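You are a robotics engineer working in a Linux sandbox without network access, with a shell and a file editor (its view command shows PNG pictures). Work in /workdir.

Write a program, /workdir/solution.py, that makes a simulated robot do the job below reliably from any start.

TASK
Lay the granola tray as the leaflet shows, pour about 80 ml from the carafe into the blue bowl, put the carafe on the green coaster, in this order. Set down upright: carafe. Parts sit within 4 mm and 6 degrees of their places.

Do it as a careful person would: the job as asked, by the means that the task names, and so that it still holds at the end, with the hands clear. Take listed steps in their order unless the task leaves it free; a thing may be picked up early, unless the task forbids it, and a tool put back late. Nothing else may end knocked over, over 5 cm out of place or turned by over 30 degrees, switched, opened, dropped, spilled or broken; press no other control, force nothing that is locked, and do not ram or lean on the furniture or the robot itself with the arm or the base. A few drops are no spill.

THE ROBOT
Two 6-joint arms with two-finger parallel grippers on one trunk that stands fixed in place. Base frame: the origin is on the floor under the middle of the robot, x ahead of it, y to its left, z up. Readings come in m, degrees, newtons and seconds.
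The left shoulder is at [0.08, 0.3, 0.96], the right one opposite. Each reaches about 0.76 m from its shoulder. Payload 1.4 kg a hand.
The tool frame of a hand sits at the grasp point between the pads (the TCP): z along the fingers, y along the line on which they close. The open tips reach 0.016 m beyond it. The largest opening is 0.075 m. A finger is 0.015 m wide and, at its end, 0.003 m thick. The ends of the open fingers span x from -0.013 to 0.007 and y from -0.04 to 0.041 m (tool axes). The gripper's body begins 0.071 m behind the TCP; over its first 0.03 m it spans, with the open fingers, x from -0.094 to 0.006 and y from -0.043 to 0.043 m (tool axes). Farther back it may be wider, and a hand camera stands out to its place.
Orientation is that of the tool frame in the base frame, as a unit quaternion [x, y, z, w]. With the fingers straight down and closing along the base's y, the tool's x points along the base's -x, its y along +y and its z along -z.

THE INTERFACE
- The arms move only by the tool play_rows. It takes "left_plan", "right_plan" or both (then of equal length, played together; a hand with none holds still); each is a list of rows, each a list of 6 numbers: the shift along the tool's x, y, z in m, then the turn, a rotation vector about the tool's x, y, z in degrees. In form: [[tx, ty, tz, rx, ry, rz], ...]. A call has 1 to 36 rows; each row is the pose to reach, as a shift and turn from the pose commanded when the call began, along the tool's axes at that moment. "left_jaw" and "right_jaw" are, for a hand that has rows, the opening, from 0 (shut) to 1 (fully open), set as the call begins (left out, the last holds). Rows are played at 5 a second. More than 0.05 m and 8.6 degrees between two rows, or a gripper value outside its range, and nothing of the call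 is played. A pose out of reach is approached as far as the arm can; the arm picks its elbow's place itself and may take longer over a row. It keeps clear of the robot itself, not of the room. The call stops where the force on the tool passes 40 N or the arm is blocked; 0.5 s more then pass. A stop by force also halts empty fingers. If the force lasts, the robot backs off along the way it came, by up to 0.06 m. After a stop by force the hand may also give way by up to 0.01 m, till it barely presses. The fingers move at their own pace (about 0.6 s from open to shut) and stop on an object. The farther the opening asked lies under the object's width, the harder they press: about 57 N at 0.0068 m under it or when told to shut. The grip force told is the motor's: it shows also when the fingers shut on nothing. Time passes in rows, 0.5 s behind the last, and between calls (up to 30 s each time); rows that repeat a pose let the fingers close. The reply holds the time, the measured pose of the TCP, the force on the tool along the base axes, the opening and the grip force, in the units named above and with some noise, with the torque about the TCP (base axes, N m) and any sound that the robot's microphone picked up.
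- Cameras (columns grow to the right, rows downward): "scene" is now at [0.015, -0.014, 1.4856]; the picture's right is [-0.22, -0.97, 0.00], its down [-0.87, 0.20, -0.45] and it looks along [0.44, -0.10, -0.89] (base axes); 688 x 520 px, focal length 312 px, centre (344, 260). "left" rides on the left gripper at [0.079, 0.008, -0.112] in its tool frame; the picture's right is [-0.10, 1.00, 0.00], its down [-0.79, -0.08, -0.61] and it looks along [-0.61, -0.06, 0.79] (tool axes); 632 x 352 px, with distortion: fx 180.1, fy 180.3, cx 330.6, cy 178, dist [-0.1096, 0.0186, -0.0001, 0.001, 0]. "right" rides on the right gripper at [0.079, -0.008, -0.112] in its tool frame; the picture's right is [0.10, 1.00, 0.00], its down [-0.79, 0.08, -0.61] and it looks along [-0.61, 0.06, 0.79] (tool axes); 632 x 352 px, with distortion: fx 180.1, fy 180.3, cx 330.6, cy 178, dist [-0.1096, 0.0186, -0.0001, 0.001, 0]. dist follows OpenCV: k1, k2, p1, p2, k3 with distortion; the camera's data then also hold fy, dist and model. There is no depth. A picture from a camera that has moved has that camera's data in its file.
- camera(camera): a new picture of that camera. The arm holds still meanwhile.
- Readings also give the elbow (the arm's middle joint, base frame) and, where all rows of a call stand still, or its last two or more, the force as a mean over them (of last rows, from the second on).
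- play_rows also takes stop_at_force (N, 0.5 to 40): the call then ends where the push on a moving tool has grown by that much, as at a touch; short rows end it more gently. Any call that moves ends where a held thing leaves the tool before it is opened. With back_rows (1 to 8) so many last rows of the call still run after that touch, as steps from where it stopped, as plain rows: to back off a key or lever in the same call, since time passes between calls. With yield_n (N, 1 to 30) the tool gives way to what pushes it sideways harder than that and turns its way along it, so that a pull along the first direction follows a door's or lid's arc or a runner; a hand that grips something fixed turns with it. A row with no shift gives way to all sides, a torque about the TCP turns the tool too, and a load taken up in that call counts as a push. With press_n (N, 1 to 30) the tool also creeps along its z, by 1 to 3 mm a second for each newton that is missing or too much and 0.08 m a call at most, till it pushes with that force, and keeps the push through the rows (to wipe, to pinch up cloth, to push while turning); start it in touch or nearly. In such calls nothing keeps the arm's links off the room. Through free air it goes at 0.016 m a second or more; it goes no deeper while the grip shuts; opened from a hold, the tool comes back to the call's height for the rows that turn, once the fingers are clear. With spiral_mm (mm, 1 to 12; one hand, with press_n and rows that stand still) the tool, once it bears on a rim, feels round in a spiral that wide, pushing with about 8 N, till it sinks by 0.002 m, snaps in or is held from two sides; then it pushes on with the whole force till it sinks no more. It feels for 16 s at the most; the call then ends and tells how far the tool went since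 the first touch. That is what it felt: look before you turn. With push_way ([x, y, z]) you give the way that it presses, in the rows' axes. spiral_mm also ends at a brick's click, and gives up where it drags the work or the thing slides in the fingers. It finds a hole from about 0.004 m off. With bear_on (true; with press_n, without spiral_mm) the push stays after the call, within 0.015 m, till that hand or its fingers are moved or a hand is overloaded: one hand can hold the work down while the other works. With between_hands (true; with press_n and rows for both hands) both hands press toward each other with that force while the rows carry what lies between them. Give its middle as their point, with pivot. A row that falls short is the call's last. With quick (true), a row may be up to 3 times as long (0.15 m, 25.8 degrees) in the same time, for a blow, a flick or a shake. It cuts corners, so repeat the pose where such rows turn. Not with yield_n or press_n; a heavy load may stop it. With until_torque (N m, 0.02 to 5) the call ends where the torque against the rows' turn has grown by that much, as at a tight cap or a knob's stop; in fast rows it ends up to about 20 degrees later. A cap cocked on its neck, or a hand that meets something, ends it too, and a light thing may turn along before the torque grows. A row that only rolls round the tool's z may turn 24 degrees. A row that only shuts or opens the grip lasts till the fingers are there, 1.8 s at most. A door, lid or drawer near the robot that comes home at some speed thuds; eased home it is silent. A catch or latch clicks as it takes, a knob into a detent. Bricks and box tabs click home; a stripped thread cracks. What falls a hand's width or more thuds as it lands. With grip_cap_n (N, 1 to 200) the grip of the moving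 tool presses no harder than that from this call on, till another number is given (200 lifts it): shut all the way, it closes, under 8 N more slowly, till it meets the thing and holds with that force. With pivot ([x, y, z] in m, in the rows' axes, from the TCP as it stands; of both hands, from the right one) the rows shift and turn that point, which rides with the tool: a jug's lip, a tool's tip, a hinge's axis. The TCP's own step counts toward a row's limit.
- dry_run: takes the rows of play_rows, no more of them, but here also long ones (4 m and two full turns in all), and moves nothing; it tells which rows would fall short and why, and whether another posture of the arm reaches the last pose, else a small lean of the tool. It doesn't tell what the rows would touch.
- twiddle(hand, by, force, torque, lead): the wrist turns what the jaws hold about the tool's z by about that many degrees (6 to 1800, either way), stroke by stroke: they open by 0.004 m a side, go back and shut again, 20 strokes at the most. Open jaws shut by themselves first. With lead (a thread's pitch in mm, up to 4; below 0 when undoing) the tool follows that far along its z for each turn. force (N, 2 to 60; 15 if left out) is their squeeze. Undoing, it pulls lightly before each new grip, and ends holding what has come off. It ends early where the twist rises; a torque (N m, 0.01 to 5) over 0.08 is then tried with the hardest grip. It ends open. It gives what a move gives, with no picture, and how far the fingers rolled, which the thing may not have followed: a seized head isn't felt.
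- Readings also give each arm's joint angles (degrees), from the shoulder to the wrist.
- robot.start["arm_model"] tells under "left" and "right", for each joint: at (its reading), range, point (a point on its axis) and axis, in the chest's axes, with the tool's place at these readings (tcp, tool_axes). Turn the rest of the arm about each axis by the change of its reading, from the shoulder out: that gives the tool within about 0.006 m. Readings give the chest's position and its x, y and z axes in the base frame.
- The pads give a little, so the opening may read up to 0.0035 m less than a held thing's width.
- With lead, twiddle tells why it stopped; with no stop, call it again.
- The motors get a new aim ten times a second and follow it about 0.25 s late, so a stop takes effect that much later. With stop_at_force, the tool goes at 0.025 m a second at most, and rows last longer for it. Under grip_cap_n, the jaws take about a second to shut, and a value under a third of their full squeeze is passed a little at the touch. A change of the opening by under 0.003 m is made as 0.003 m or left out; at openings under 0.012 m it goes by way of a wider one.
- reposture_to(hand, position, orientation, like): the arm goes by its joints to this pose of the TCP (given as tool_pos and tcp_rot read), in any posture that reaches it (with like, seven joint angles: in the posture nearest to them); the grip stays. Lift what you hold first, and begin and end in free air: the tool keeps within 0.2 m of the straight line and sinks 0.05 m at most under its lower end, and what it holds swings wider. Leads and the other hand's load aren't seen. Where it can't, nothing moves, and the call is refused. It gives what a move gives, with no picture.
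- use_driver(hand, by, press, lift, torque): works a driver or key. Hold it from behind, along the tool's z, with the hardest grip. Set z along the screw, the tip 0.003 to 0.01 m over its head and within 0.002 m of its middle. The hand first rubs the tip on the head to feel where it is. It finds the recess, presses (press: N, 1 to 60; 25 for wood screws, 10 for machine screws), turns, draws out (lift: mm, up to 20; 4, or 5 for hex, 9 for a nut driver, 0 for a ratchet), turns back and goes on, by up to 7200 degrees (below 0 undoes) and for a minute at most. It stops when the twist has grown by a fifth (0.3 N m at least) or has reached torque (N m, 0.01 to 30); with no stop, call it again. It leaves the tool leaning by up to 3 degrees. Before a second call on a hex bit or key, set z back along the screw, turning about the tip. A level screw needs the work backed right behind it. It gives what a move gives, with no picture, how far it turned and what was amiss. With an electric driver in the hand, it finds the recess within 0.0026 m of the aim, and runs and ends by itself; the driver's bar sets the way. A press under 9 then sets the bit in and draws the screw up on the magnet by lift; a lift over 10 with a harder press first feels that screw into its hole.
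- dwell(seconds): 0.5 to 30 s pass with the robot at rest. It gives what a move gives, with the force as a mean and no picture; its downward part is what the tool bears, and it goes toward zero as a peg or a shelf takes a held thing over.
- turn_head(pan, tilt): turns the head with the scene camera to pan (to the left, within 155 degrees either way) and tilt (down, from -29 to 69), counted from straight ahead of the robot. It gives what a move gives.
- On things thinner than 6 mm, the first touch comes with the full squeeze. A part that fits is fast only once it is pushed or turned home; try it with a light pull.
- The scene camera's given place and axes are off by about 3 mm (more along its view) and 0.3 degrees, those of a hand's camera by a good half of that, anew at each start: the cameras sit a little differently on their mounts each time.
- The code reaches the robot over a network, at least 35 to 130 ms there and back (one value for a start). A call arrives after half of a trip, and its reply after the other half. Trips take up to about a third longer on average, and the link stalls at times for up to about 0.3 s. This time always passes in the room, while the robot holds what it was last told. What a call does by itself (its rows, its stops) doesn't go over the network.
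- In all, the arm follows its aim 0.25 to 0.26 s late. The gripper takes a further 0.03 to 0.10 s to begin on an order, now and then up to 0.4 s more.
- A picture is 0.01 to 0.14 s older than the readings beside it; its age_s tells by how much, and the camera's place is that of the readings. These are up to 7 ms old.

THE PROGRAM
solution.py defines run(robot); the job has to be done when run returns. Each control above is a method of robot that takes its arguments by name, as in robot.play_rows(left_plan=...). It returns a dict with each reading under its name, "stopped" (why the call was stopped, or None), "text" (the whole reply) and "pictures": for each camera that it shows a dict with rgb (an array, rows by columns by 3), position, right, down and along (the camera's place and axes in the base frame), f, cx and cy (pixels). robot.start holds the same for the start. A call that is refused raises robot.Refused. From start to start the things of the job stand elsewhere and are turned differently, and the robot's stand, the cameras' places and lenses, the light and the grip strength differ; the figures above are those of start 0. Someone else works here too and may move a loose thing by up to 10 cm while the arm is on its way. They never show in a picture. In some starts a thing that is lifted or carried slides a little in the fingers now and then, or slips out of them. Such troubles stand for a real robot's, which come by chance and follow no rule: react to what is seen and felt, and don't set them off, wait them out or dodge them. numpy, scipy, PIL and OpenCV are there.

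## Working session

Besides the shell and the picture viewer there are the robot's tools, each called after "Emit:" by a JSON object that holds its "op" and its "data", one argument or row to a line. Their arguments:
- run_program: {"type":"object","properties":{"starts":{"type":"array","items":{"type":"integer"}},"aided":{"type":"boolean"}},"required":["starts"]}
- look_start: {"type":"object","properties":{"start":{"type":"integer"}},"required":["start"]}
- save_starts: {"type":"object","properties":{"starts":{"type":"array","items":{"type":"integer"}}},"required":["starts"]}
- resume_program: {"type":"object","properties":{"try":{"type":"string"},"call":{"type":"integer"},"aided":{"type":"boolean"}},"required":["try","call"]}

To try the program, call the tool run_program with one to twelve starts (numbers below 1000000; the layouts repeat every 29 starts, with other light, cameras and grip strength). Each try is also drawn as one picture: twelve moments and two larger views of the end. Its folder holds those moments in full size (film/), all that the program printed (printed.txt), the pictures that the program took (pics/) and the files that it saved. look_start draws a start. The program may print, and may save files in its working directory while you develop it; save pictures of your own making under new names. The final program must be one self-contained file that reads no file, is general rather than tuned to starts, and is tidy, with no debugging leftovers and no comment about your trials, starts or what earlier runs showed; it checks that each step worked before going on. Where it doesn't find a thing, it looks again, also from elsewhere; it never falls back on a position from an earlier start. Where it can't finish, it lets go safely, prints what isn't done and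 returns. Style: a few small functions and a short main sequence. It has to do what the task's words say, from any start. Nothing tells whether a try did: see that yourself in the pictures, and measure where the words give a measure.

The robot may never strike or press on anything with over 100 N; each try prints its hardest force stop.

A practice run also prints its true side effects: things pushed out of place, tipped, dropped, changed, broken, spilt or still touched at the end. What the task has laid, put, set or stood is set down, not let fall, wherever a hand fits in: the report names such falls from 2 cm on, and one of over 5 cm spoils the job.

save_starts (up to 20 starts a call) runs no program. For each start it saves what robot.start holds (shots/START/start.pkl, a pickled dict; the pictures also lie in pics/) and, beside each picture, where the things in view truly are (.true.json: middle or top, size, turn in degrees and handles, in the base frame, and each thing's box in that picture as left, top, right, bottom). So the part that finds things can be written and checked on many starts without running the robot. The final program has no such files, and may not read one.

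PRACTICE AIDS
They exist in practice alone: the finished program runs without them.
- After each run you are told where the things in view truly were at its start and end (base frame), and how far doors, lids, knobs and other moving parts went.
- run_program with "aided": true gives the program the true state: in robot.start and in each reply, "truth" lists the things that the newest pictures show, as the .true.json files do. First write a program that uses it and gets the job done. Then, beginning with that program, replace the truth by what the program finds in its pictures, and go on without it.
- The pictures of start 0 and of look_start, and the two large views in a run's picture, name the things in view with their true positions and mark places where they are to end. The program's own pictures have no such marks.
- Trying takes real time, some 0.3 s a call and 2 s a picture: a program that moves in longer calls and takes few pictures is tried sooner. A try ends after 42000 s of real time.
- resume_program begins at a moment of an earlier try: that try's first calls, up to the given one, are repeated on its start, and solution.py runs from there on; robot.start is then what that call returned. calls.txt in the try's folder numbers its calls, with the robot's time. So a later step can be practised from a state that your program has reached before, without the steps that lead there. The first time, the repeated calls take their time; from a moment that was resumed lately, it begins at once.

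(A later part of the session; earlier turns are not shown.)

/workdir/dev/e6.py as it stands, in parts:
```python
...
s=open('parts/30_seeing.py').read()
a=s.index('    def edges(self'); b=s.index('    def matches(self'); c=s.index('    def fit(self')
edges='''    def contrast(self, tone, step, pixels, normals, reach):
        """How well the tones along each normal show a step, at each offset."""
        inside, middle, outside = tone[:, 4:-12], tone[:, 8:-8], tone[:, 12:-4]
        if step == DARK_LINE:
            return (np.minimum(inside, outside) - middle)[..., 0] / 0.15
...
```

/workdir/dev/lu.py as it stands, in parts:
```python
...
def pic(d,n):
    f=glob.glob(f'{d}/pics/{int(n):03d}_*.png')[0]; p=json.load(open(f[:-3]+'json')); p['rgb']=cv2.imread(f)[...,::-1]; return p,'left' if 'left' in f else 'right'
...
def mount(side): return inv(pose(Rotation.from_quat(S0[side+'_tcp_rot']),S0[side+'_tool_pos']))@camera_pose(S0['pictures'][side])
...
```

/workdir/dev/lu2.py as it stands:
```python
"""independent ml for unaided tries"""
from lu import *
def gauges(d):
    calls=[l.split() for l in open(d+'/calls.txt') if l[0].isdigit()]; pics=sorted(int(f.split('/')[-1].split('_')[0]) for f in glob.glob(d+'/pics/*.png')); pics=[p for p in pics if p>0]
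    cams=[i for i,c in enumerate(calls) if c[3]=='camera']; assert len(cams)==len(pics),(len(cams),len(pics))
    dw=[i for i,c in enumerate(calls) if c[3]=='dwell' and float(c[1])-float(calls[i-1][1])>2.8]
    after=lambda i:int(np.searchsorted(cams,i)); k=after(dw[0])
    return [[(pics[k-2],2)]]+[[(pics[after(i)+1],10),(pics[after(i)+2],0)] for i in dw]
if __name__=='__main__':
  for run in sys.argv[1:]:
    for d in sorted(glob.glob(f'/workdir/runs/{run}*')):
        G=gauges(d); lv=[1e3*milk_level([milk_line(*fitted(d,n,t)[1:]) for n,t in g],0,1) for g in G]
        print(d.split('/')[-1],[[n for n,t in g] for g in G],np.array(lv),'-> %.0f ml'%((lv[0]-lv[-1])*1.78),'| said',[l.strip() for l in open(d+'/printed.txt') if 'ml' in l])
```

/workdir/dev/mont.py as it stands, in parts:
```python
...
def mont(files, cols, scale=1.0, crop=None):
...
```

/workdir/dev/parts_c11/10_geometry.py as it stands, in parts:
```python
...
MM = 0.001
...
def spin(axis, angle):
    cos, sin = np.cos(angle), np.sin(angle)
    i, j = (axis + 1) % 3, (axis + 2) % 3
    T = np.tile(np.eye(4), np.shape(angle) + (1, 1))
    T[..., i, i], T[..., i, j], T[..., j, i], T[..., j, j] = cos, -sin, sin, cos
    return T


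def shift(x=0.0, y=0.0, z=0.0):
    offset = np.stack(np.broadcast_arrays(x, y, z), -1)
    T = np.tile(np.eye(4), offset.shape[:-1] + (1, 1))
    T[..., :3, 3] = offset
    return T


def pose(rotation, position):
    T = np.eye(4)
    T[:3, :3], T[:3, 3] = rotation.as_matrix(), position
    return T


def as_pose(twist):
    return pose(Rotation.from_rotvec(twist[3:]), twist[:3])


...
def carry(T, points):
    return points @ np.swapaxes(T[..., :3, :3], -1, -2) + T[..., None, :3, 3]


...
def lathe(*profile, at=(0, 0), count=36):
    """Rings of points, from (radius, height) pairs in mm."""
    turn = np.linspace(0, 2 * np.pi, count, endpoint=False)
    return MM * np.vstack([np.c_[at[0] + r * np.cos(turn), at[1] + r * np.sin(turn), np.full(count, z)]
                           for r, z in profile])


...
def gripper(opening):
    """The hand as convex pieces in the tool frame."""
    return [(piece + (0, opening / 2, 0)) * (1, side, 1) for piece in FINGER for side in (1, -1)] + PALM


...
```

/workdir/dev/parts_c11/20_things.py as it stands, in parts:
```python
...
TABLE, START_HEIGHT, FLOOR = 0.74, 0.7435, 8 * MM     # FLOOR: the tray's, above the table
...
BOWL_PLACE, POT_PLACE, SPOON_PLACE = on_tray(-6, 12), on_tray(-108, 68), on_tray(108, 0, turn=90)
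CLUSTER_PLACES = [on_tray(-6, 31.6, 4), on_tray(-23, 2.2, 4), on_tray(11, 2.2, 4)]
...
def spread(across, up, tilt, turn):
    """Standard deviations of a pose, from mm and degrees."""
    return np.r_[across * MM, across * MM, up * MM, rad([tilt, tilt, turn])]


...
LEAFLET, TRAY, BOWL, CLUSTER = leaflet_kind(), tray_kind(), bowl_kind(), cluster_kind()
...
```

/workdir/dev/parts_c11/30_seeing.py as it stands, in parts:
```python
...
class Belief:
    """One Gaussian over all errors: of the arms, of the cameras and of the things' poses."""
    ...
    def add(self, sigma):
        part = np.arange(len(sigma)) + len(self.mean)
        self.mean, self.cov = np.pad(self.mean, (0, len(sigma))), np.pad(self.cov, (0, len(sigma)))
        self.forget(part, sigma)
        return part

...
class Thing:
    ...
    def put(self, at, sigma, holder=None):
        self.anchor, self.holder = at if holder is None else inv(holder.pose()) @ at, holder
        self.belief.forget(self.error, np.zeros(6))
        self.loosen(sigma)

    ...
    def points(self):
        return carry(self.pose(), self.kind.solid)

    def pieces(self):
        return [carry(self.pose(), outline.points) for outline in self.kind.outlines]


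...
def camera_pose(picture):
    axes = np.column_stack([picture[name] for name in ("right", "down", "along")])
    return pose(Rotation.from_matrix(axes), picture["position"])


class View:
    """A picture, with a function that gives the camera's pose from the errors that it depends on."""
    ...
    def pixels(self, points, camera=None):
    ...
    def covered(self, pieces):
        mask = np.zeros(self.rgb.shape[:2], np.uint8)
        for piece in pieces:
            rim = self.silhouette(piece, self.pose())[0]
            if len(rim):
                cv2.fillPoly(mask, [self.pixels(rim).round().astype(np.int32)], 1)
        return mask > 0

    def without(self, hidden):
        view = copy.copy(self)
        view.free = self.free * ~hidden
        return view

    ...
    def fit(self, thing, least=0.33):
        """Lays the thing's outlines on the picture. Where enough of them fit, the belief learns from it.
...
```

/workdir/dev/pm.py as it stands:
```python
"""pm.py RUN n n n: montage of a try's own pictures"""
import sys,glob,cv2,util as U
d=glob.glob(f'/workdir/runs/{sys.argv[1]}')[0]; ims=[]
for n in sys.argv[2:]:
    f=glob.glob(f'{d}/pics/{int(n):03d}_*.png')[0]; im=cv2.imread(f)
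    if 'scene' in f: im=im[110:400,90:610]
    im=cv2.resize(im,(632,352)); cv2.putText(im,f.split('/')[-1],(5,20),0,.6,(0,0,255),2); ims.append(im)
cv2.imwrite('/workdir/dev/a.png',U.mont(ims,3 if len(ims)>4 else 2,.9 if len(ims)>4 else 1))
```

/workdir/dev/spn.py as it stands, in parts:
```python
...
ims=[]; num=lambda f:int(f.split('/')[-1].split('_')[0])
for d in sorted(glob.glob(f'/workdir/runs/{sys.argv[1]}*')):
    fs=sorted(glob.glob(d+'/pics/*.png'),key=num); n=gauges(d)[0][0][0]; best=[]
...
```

```bash
cd /workdir/dev; python pm.py 041_start130 360 363 369 372 377 380 385 387 389 391 393 395; cp a.png b.png; python - <<'E'
import glob,cv2,util as U
d='/workdir/runs/041_start129'; fs=sorted(glob.glob(d+'/pics/*scene.png'),key=lambda f:int(f.split('/')[-1].split('_')[0]))[2:]; ims=[]
for f in fs:
    im=cv2.imread(f)[120:300,150:400]; im=cv2.resize(im,None,fx=1.5,fy=1.5,interpolation=cv2.INTER_CUBIC); cv2.putText(im,f.split('/')[-1],(5,20),0,.6,(0,0,255),2); ims.append(im)
cv2.imwrite('a.png',U.mont(ims,5,1))
E
```

```text
(no output)
```

View /workdir/dev/b.png

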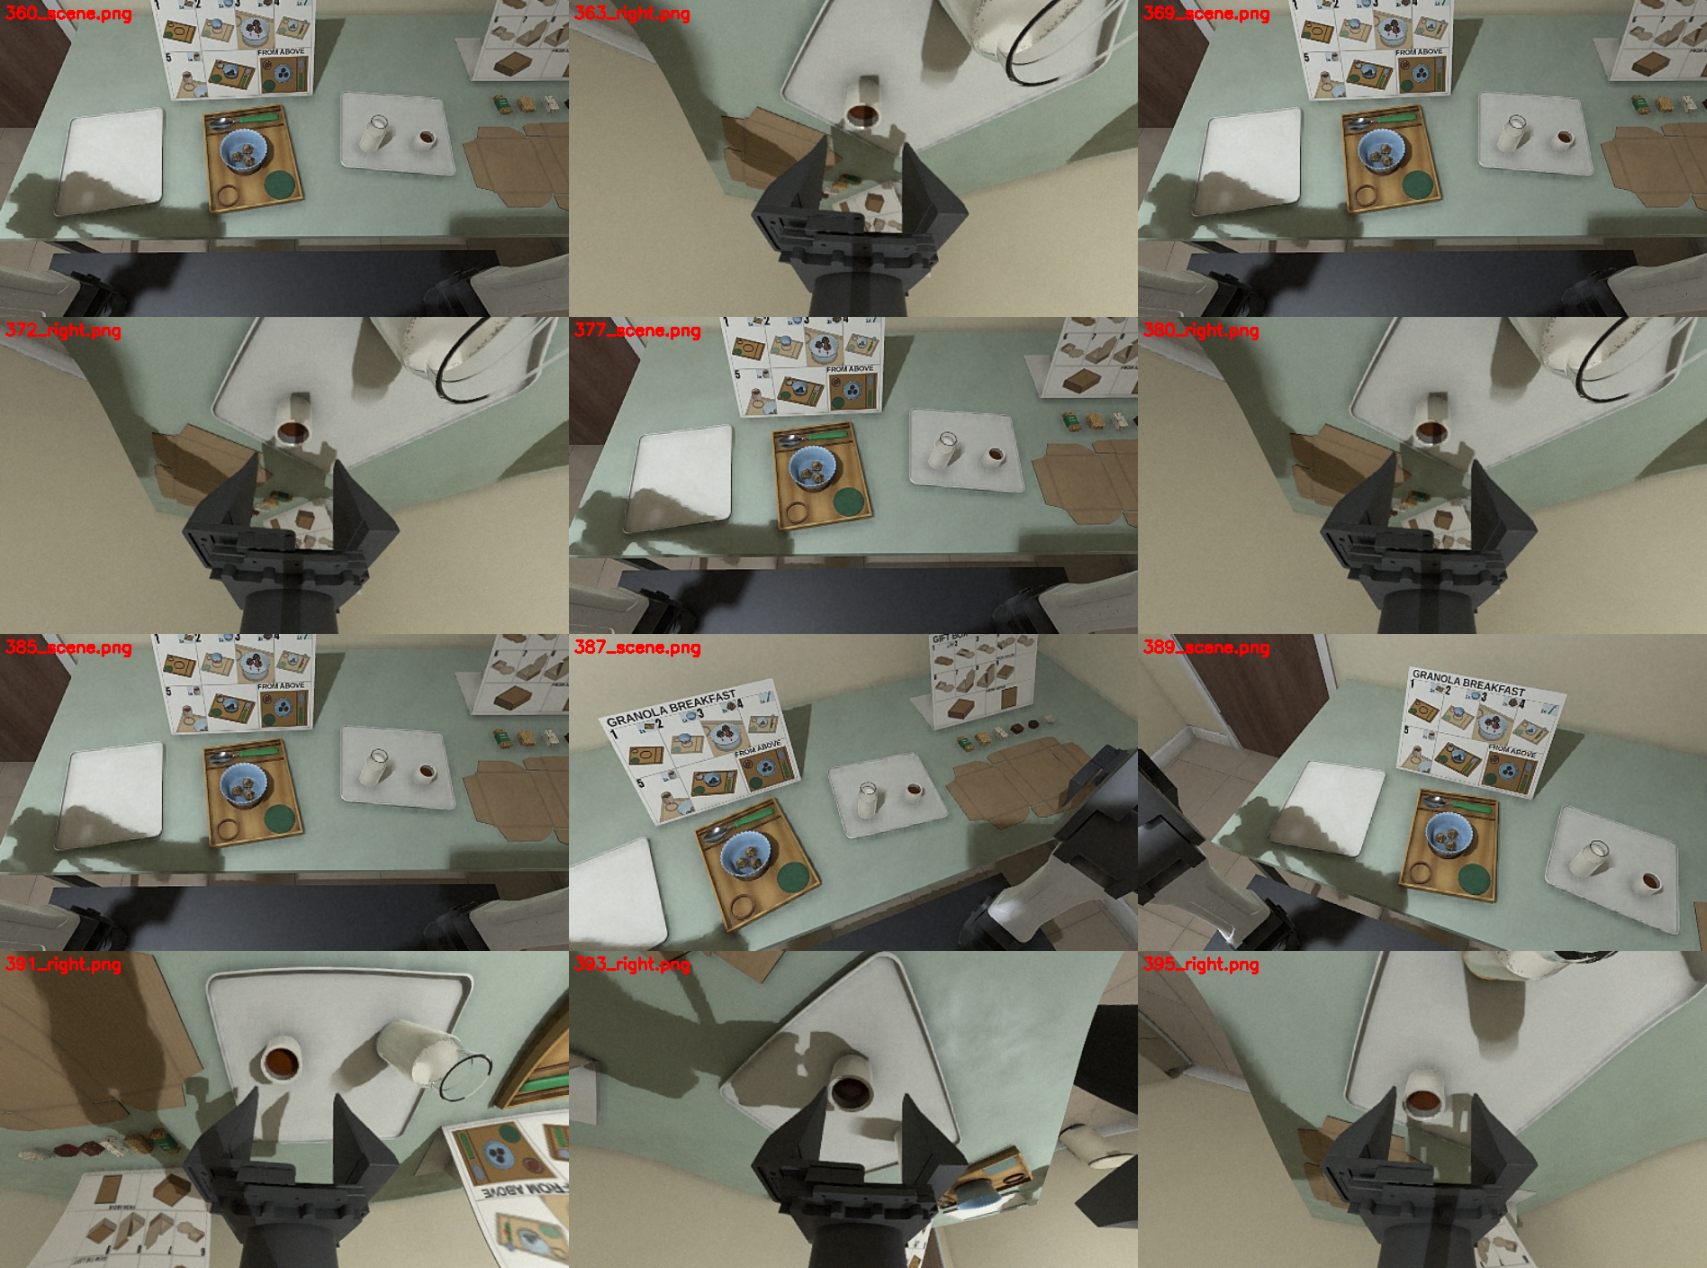

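View /workdir/dev/a.png

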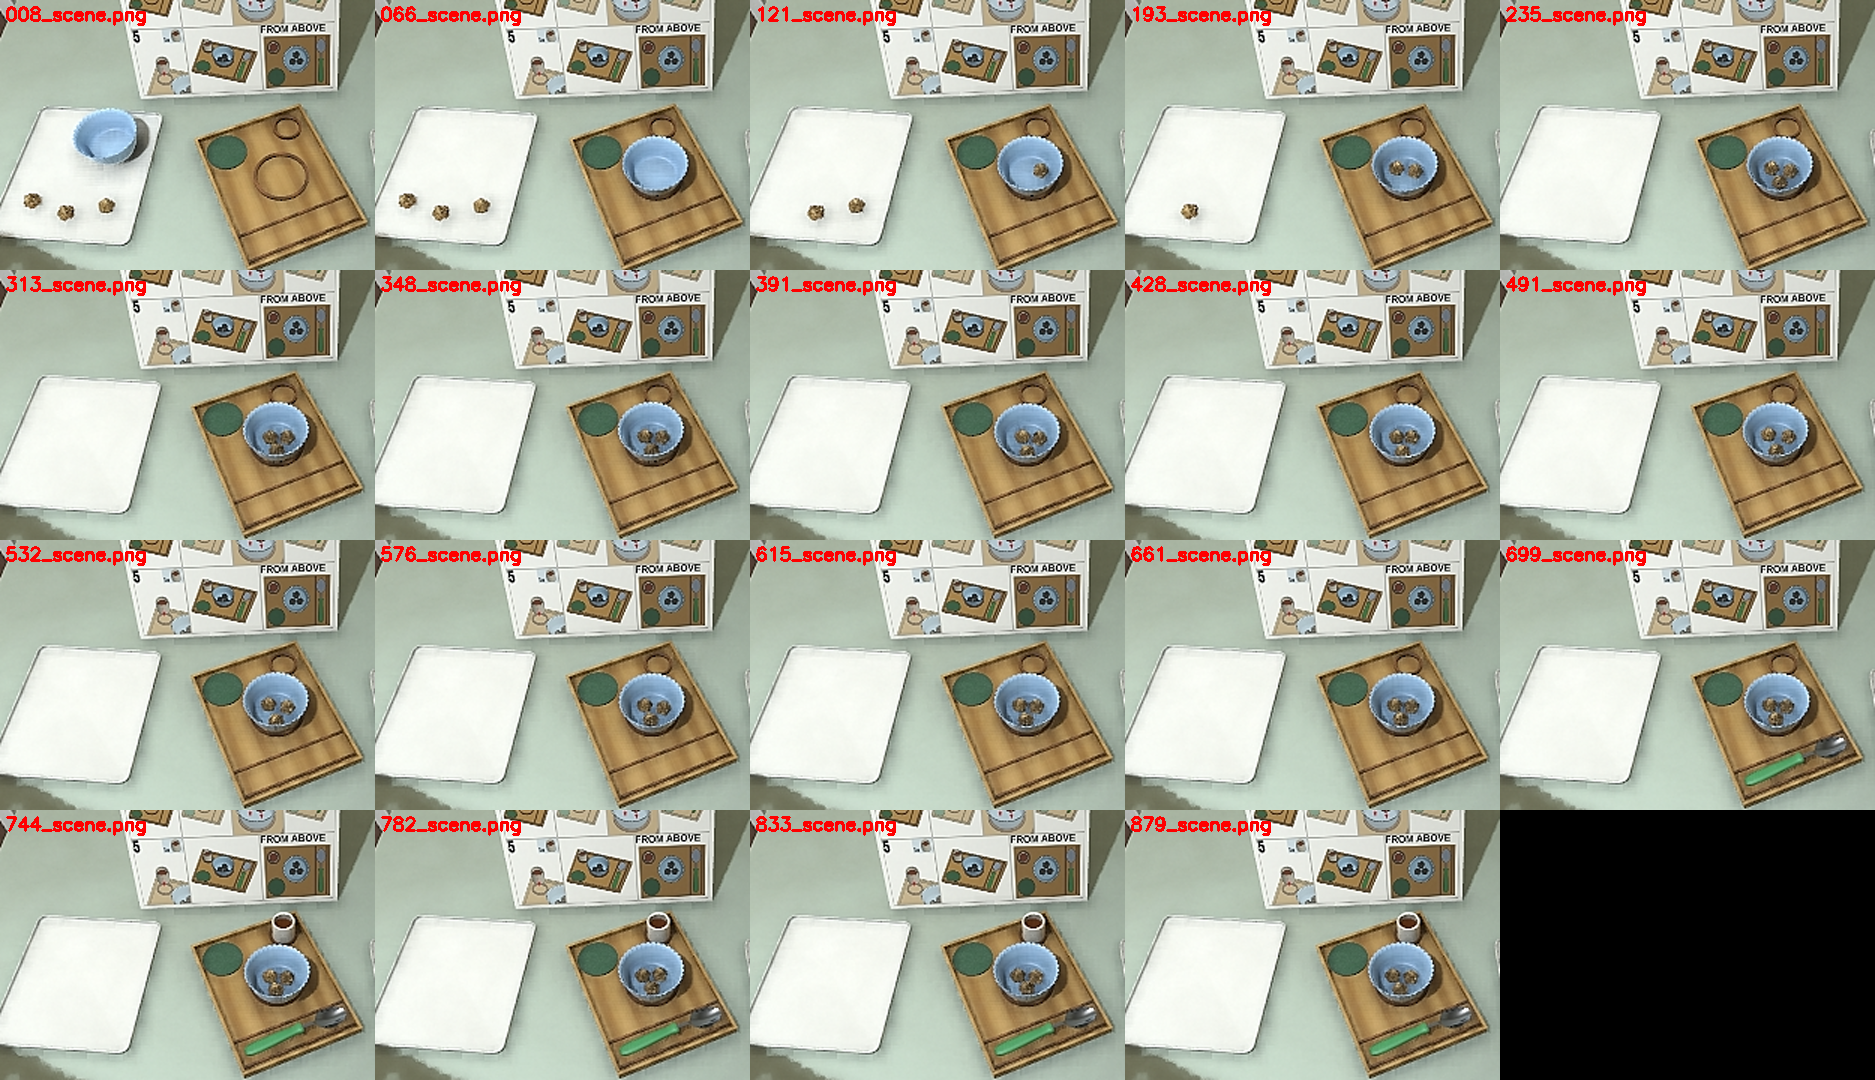

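```bash
cd /workdir/dev; cat > pc.py <<'E'
"""pc.py RUN n n n: a try's own hand pictures, round the fingertips, upright and enlarged"""
import sys,glob,cv2,numpy as np,util as U
d=glob.glob(f'/workdir/runs/{sys.argv[1]}')[0]; ims=[]
for n in sys.argv[2:]:
    f=glob.glob(f'{d}/pics/{int(n):03d}_*.png')[0]; im=cv2.rotate(cv2.imread(f),cv2.ROTATE_180)[110:290,195:405]
    im=cv2.resize(im,None,fx=1.8,fy=1.8,interpolation=cv2.INTER_CUBIC); im=(255*(im/255)**.7).astype(np.uint8); cv2.putText(im,f.split('/')[-1],(5,20),0,.6,(0,0,255),2); ims.append(im)
cv2.imwrite('/workdir/dev/a.png',U.mont(ims,min(5,len(ims)),1))
E
python pc.py 041_start129 157 164 169 172 174 176 178 182 187 189 245 248 251 253 262 267 273 279 284 287 289 291 295 298 308; sed -n 235,300p /workdir/runs/041_start129/calls.txt | tr '\n' ';' | cut -c1-2500
```

```text
235 406.9 s play_rows;236 408.1 s play_rows;237 408.2 s camera;238 410.1 s play_rows;239 411.9 s play_rows;240 413.1 s play_rows;241 414.3 s play_rows;242 415.5 s play_rows;243 415.6 s camera;244 416.9 s play_rows;245 418.1 s play_rows;246 419.3 s play_rows;247 421.1 s play_rows;248 421.2 s camera;249 423.2 s play_rows;250 423.3 s camera;251 427.1 s play_rows;252 427.2 s camera;253 428.9 s play_rows;254 429.0 s camera;255 430.3 s play_rows;256 431.5 s play_rows;257 433.3 s play_rows;258 433.4 s camera;259 434.7 s play_rows;260 436.1 s play_rows;261 436.2 s camera;262 437.5 s play_rows;263 438.7 s play_rows;264 439.9 s play_rows;265 441.1 s play_rows;266 442.5 s play_rows;267 444.7 s play_rows;268 446.5 s play_rows;269 449.0 s play_rows;270 449.1 s camera;271 452.4 s play_rows;272 452.5 s camera;273 459.1 s play_rows;274 460.2 s turn_head;275 460.2 s camera;276 463.5 s play_rows;277 470.5 s play_rows;278 470.6 s camera;279 471.9 s play_rows;280 473.9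 s play_rows;281 474.0 s camera;282 475.7 s play_rows;283 477.7 s play_rows;284 477.8 s camera;285 479.9 s play_rows;286 479.9 s camera;287 482.0 s play_rows;288 482.1 s camera;289 484.1 s play_rows;290 484.2 s camera;291 485.7 s play_rows;292 485.8 s camera;293 487.1 s play_rows;294 488.3 s play_rows;295 489.5 s play_rows;296 491.3 s play_rows;297 491.4 s camera;298 492.9 s play_rows;299 493.0 s camera;300 494.3 s play_rows;
```

View /workdir/dev/a.png

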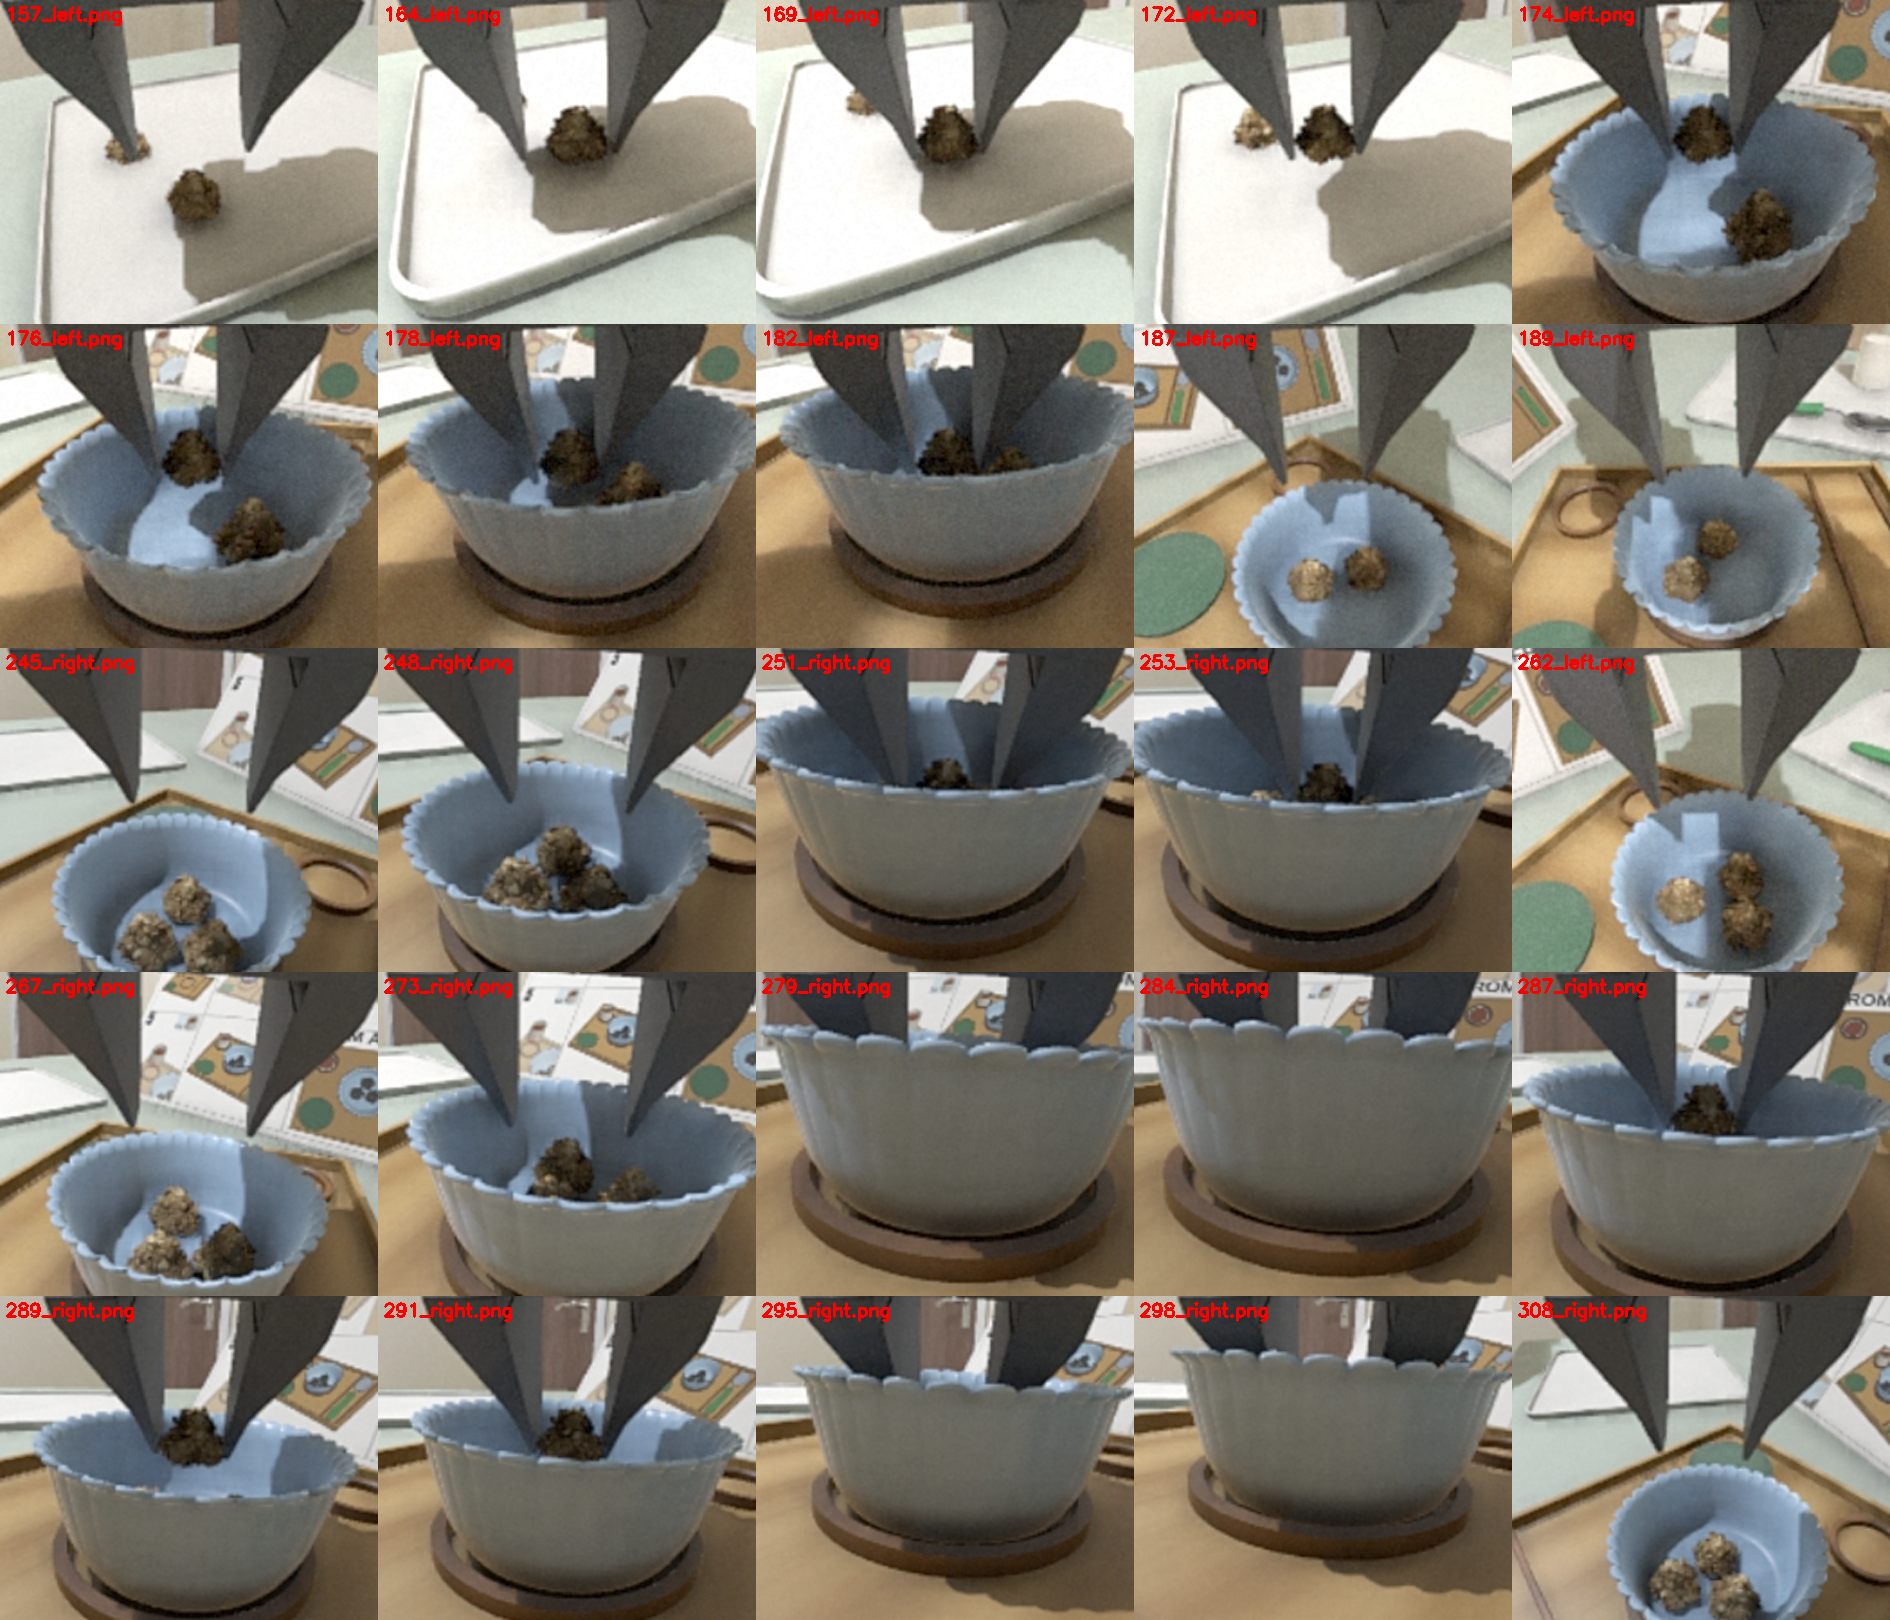

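```bash
cd /workdir/dev; python lu.py 041_start130 468:2 476:10+478 485:10+487; cp a.png b.png; cat > uc.py <<'E'
"""uc.py RUN x y yaw: clusters' errors from an unaided try's own pictures before and after the pour, with the true tray as the reference"""
from lu import *
from lu2 import gauges
d=glob.glob(f'/workdir/runs/{sys.argv[1]}')[0]; x,y,yaw=map(float,sys.argv[2:5]); T=shift(x*MM,y*MM,TABLE)@spin(Z,rad(yaw))
num=lambda f:int(f.split('/')[-1].split('_')[0]); fs=sorted(glob.glob(d+'/pics/*.png'),key=num); n=gauges(d)[0][0][0]
k=max(i for i,f in enumerate(fs) if 'scene' in f and num(f)<n); ims=[]
for f in fs[k-4:k]+fs[-2:]:
    p,side=pic(d,num(f)); cam=camera_pose(p); tool=cam@inv(mount(side)); B=Belief(); ce=B.add(spread(15,15,4,4))
    v=View(p,B,lambda s:cam@as_pose(s[ce]),ce,[carry(tool,q) for q in gripper(.05)[:5]])
    tray=Thing(B,TRAY); tray.put(T,np.zeros(6)); bowl=Thing(B,BOWL); bowl.put(T@BOWL_PLACE,spread(2,.2,.2,0))
    for _ in range(3): a=v.without(v.covered(bowl.pieces())).fit(tray); b=v.fit(bowl); B.cov[ce,ce]+=spread(3,3,1,1)**2*(_<2)
    if num(f)<n:
        cl=[Thing(B,CLUSTER) for _ in range(3)]
        for c,P in zip(cl,CLUSTER_PLACES): c.put(T@P,spread(4,.2,.2,0))
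        wall=v.covered(bowl.pieces())&~v.covered([carry(bowl.pose(),lathe((57,48)))])
        ok=[v.without(wall|v.covered([o.points() for o in cl if o is not c])).fit(c) for c in cl]
        print(num(f),side,a,b,ok,*[(inv(T@P)@c.pose())[:2,3]*1e3 for c,P in zip(cl,CLUSTER_PLACES)])
    u,w=np.meshgrid(np.arange(-45,45,.2),np.arange(45,-45,-.2)); im=cv2.remap(v.rgb[...,::-1],v.pixels(carry(T@BOWL_PLACE,MM*np.dstack([u,w,0*u+(22 if num(f)>n else 14)]))).astype(np.float32),None,cv2.INTER_CUBIC).clip(0,255).astype(np.uint8).copy()
    for P in CLUSTER_PLACES: q=(inv(BOWL_PLACE)@P)[:2,3]*1e3; cv2.circle(im,(int((q[0]+45)*5),int((45-q[1])*5)),20,(0,0,255),1)
    cv2.putText(im,str(num(f)),(5,20),0,.6,(0,0,255),2); ims.append(im)
cv2.imwrite('a.png',U.mont(ims,3,1))
E
python uc.py 041_start128 420 -74 -176.3
```

```text
468:2 84 82.0
476:10+478 87 44.0
485:10+487 88 41.0
330 right True True [True, True, True] [ 0.1 -0.7] [-0.5 -0.8] [ 0.6 -1.1]
332 right True True [True, True, True] [-0.6  0. ] [-1.2 -0. ] [ 0.1 -0.7]
336 left True True [True, True, True] [0.5 0.9] [0.2 0.5] [-0.4  0.5]
338 left True True [True, True, True] [-0.5  0.8] [-0.3 -0.3] [ 1.2 -1.3]
```

View /workdir/dev/b.png

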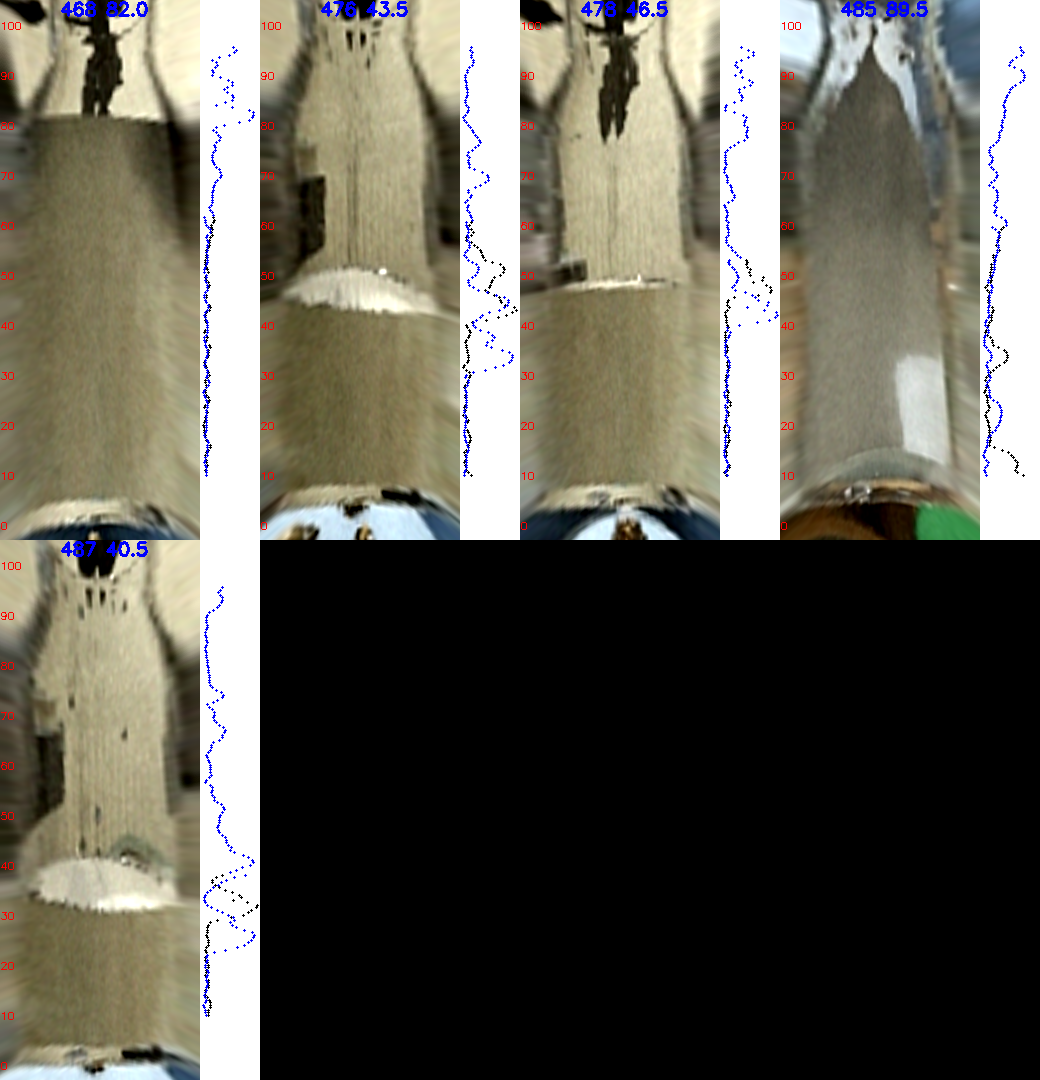

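View /workdir/dev/a.png

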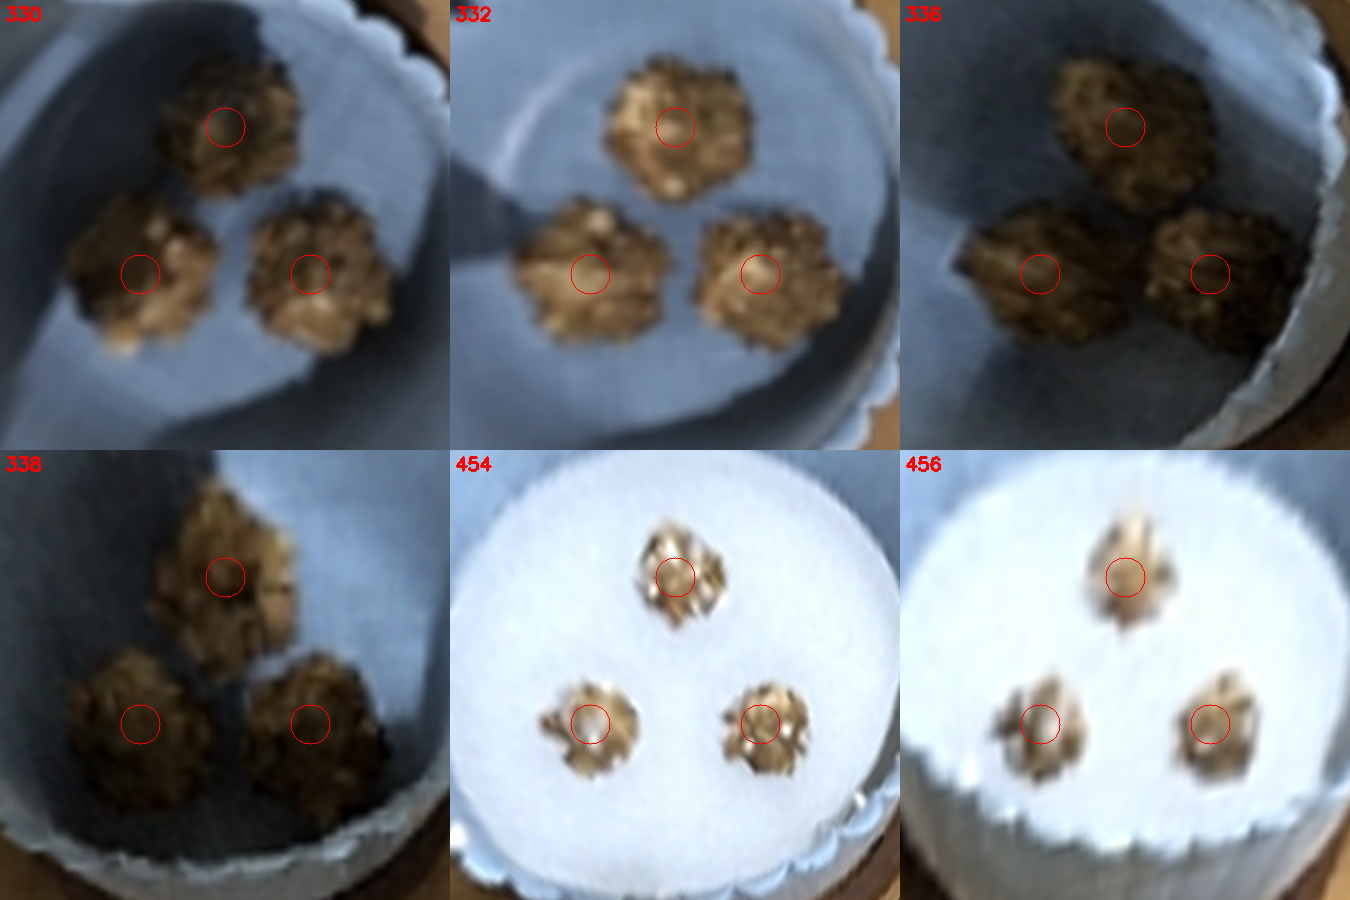

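```bash
cd /workdir/dev; python lu.py 041_start130 468:2 487:10+489; python lu.py 041_start126 478:2 486:10+488 497:10+500;  python lu.py 041_start124 608:2 625:10+627
```

```text
468:2 84 82.0
487:10+489 84 35.0
478:2 87 77.5
486:10+488 91 89.5
497:10+500 85 30.0
608:2 84 80.5
625:10+627 87 38.0
```

```bash
cd /workdir; cmp dev/final.py solution.py && echo same; rm -rf runs/038* runs/039*/log* runs/039*/fits*; df -h /workdir | tail -1
```

```text
same
/dev/vda        252G  6.6G   75G   9% /
```

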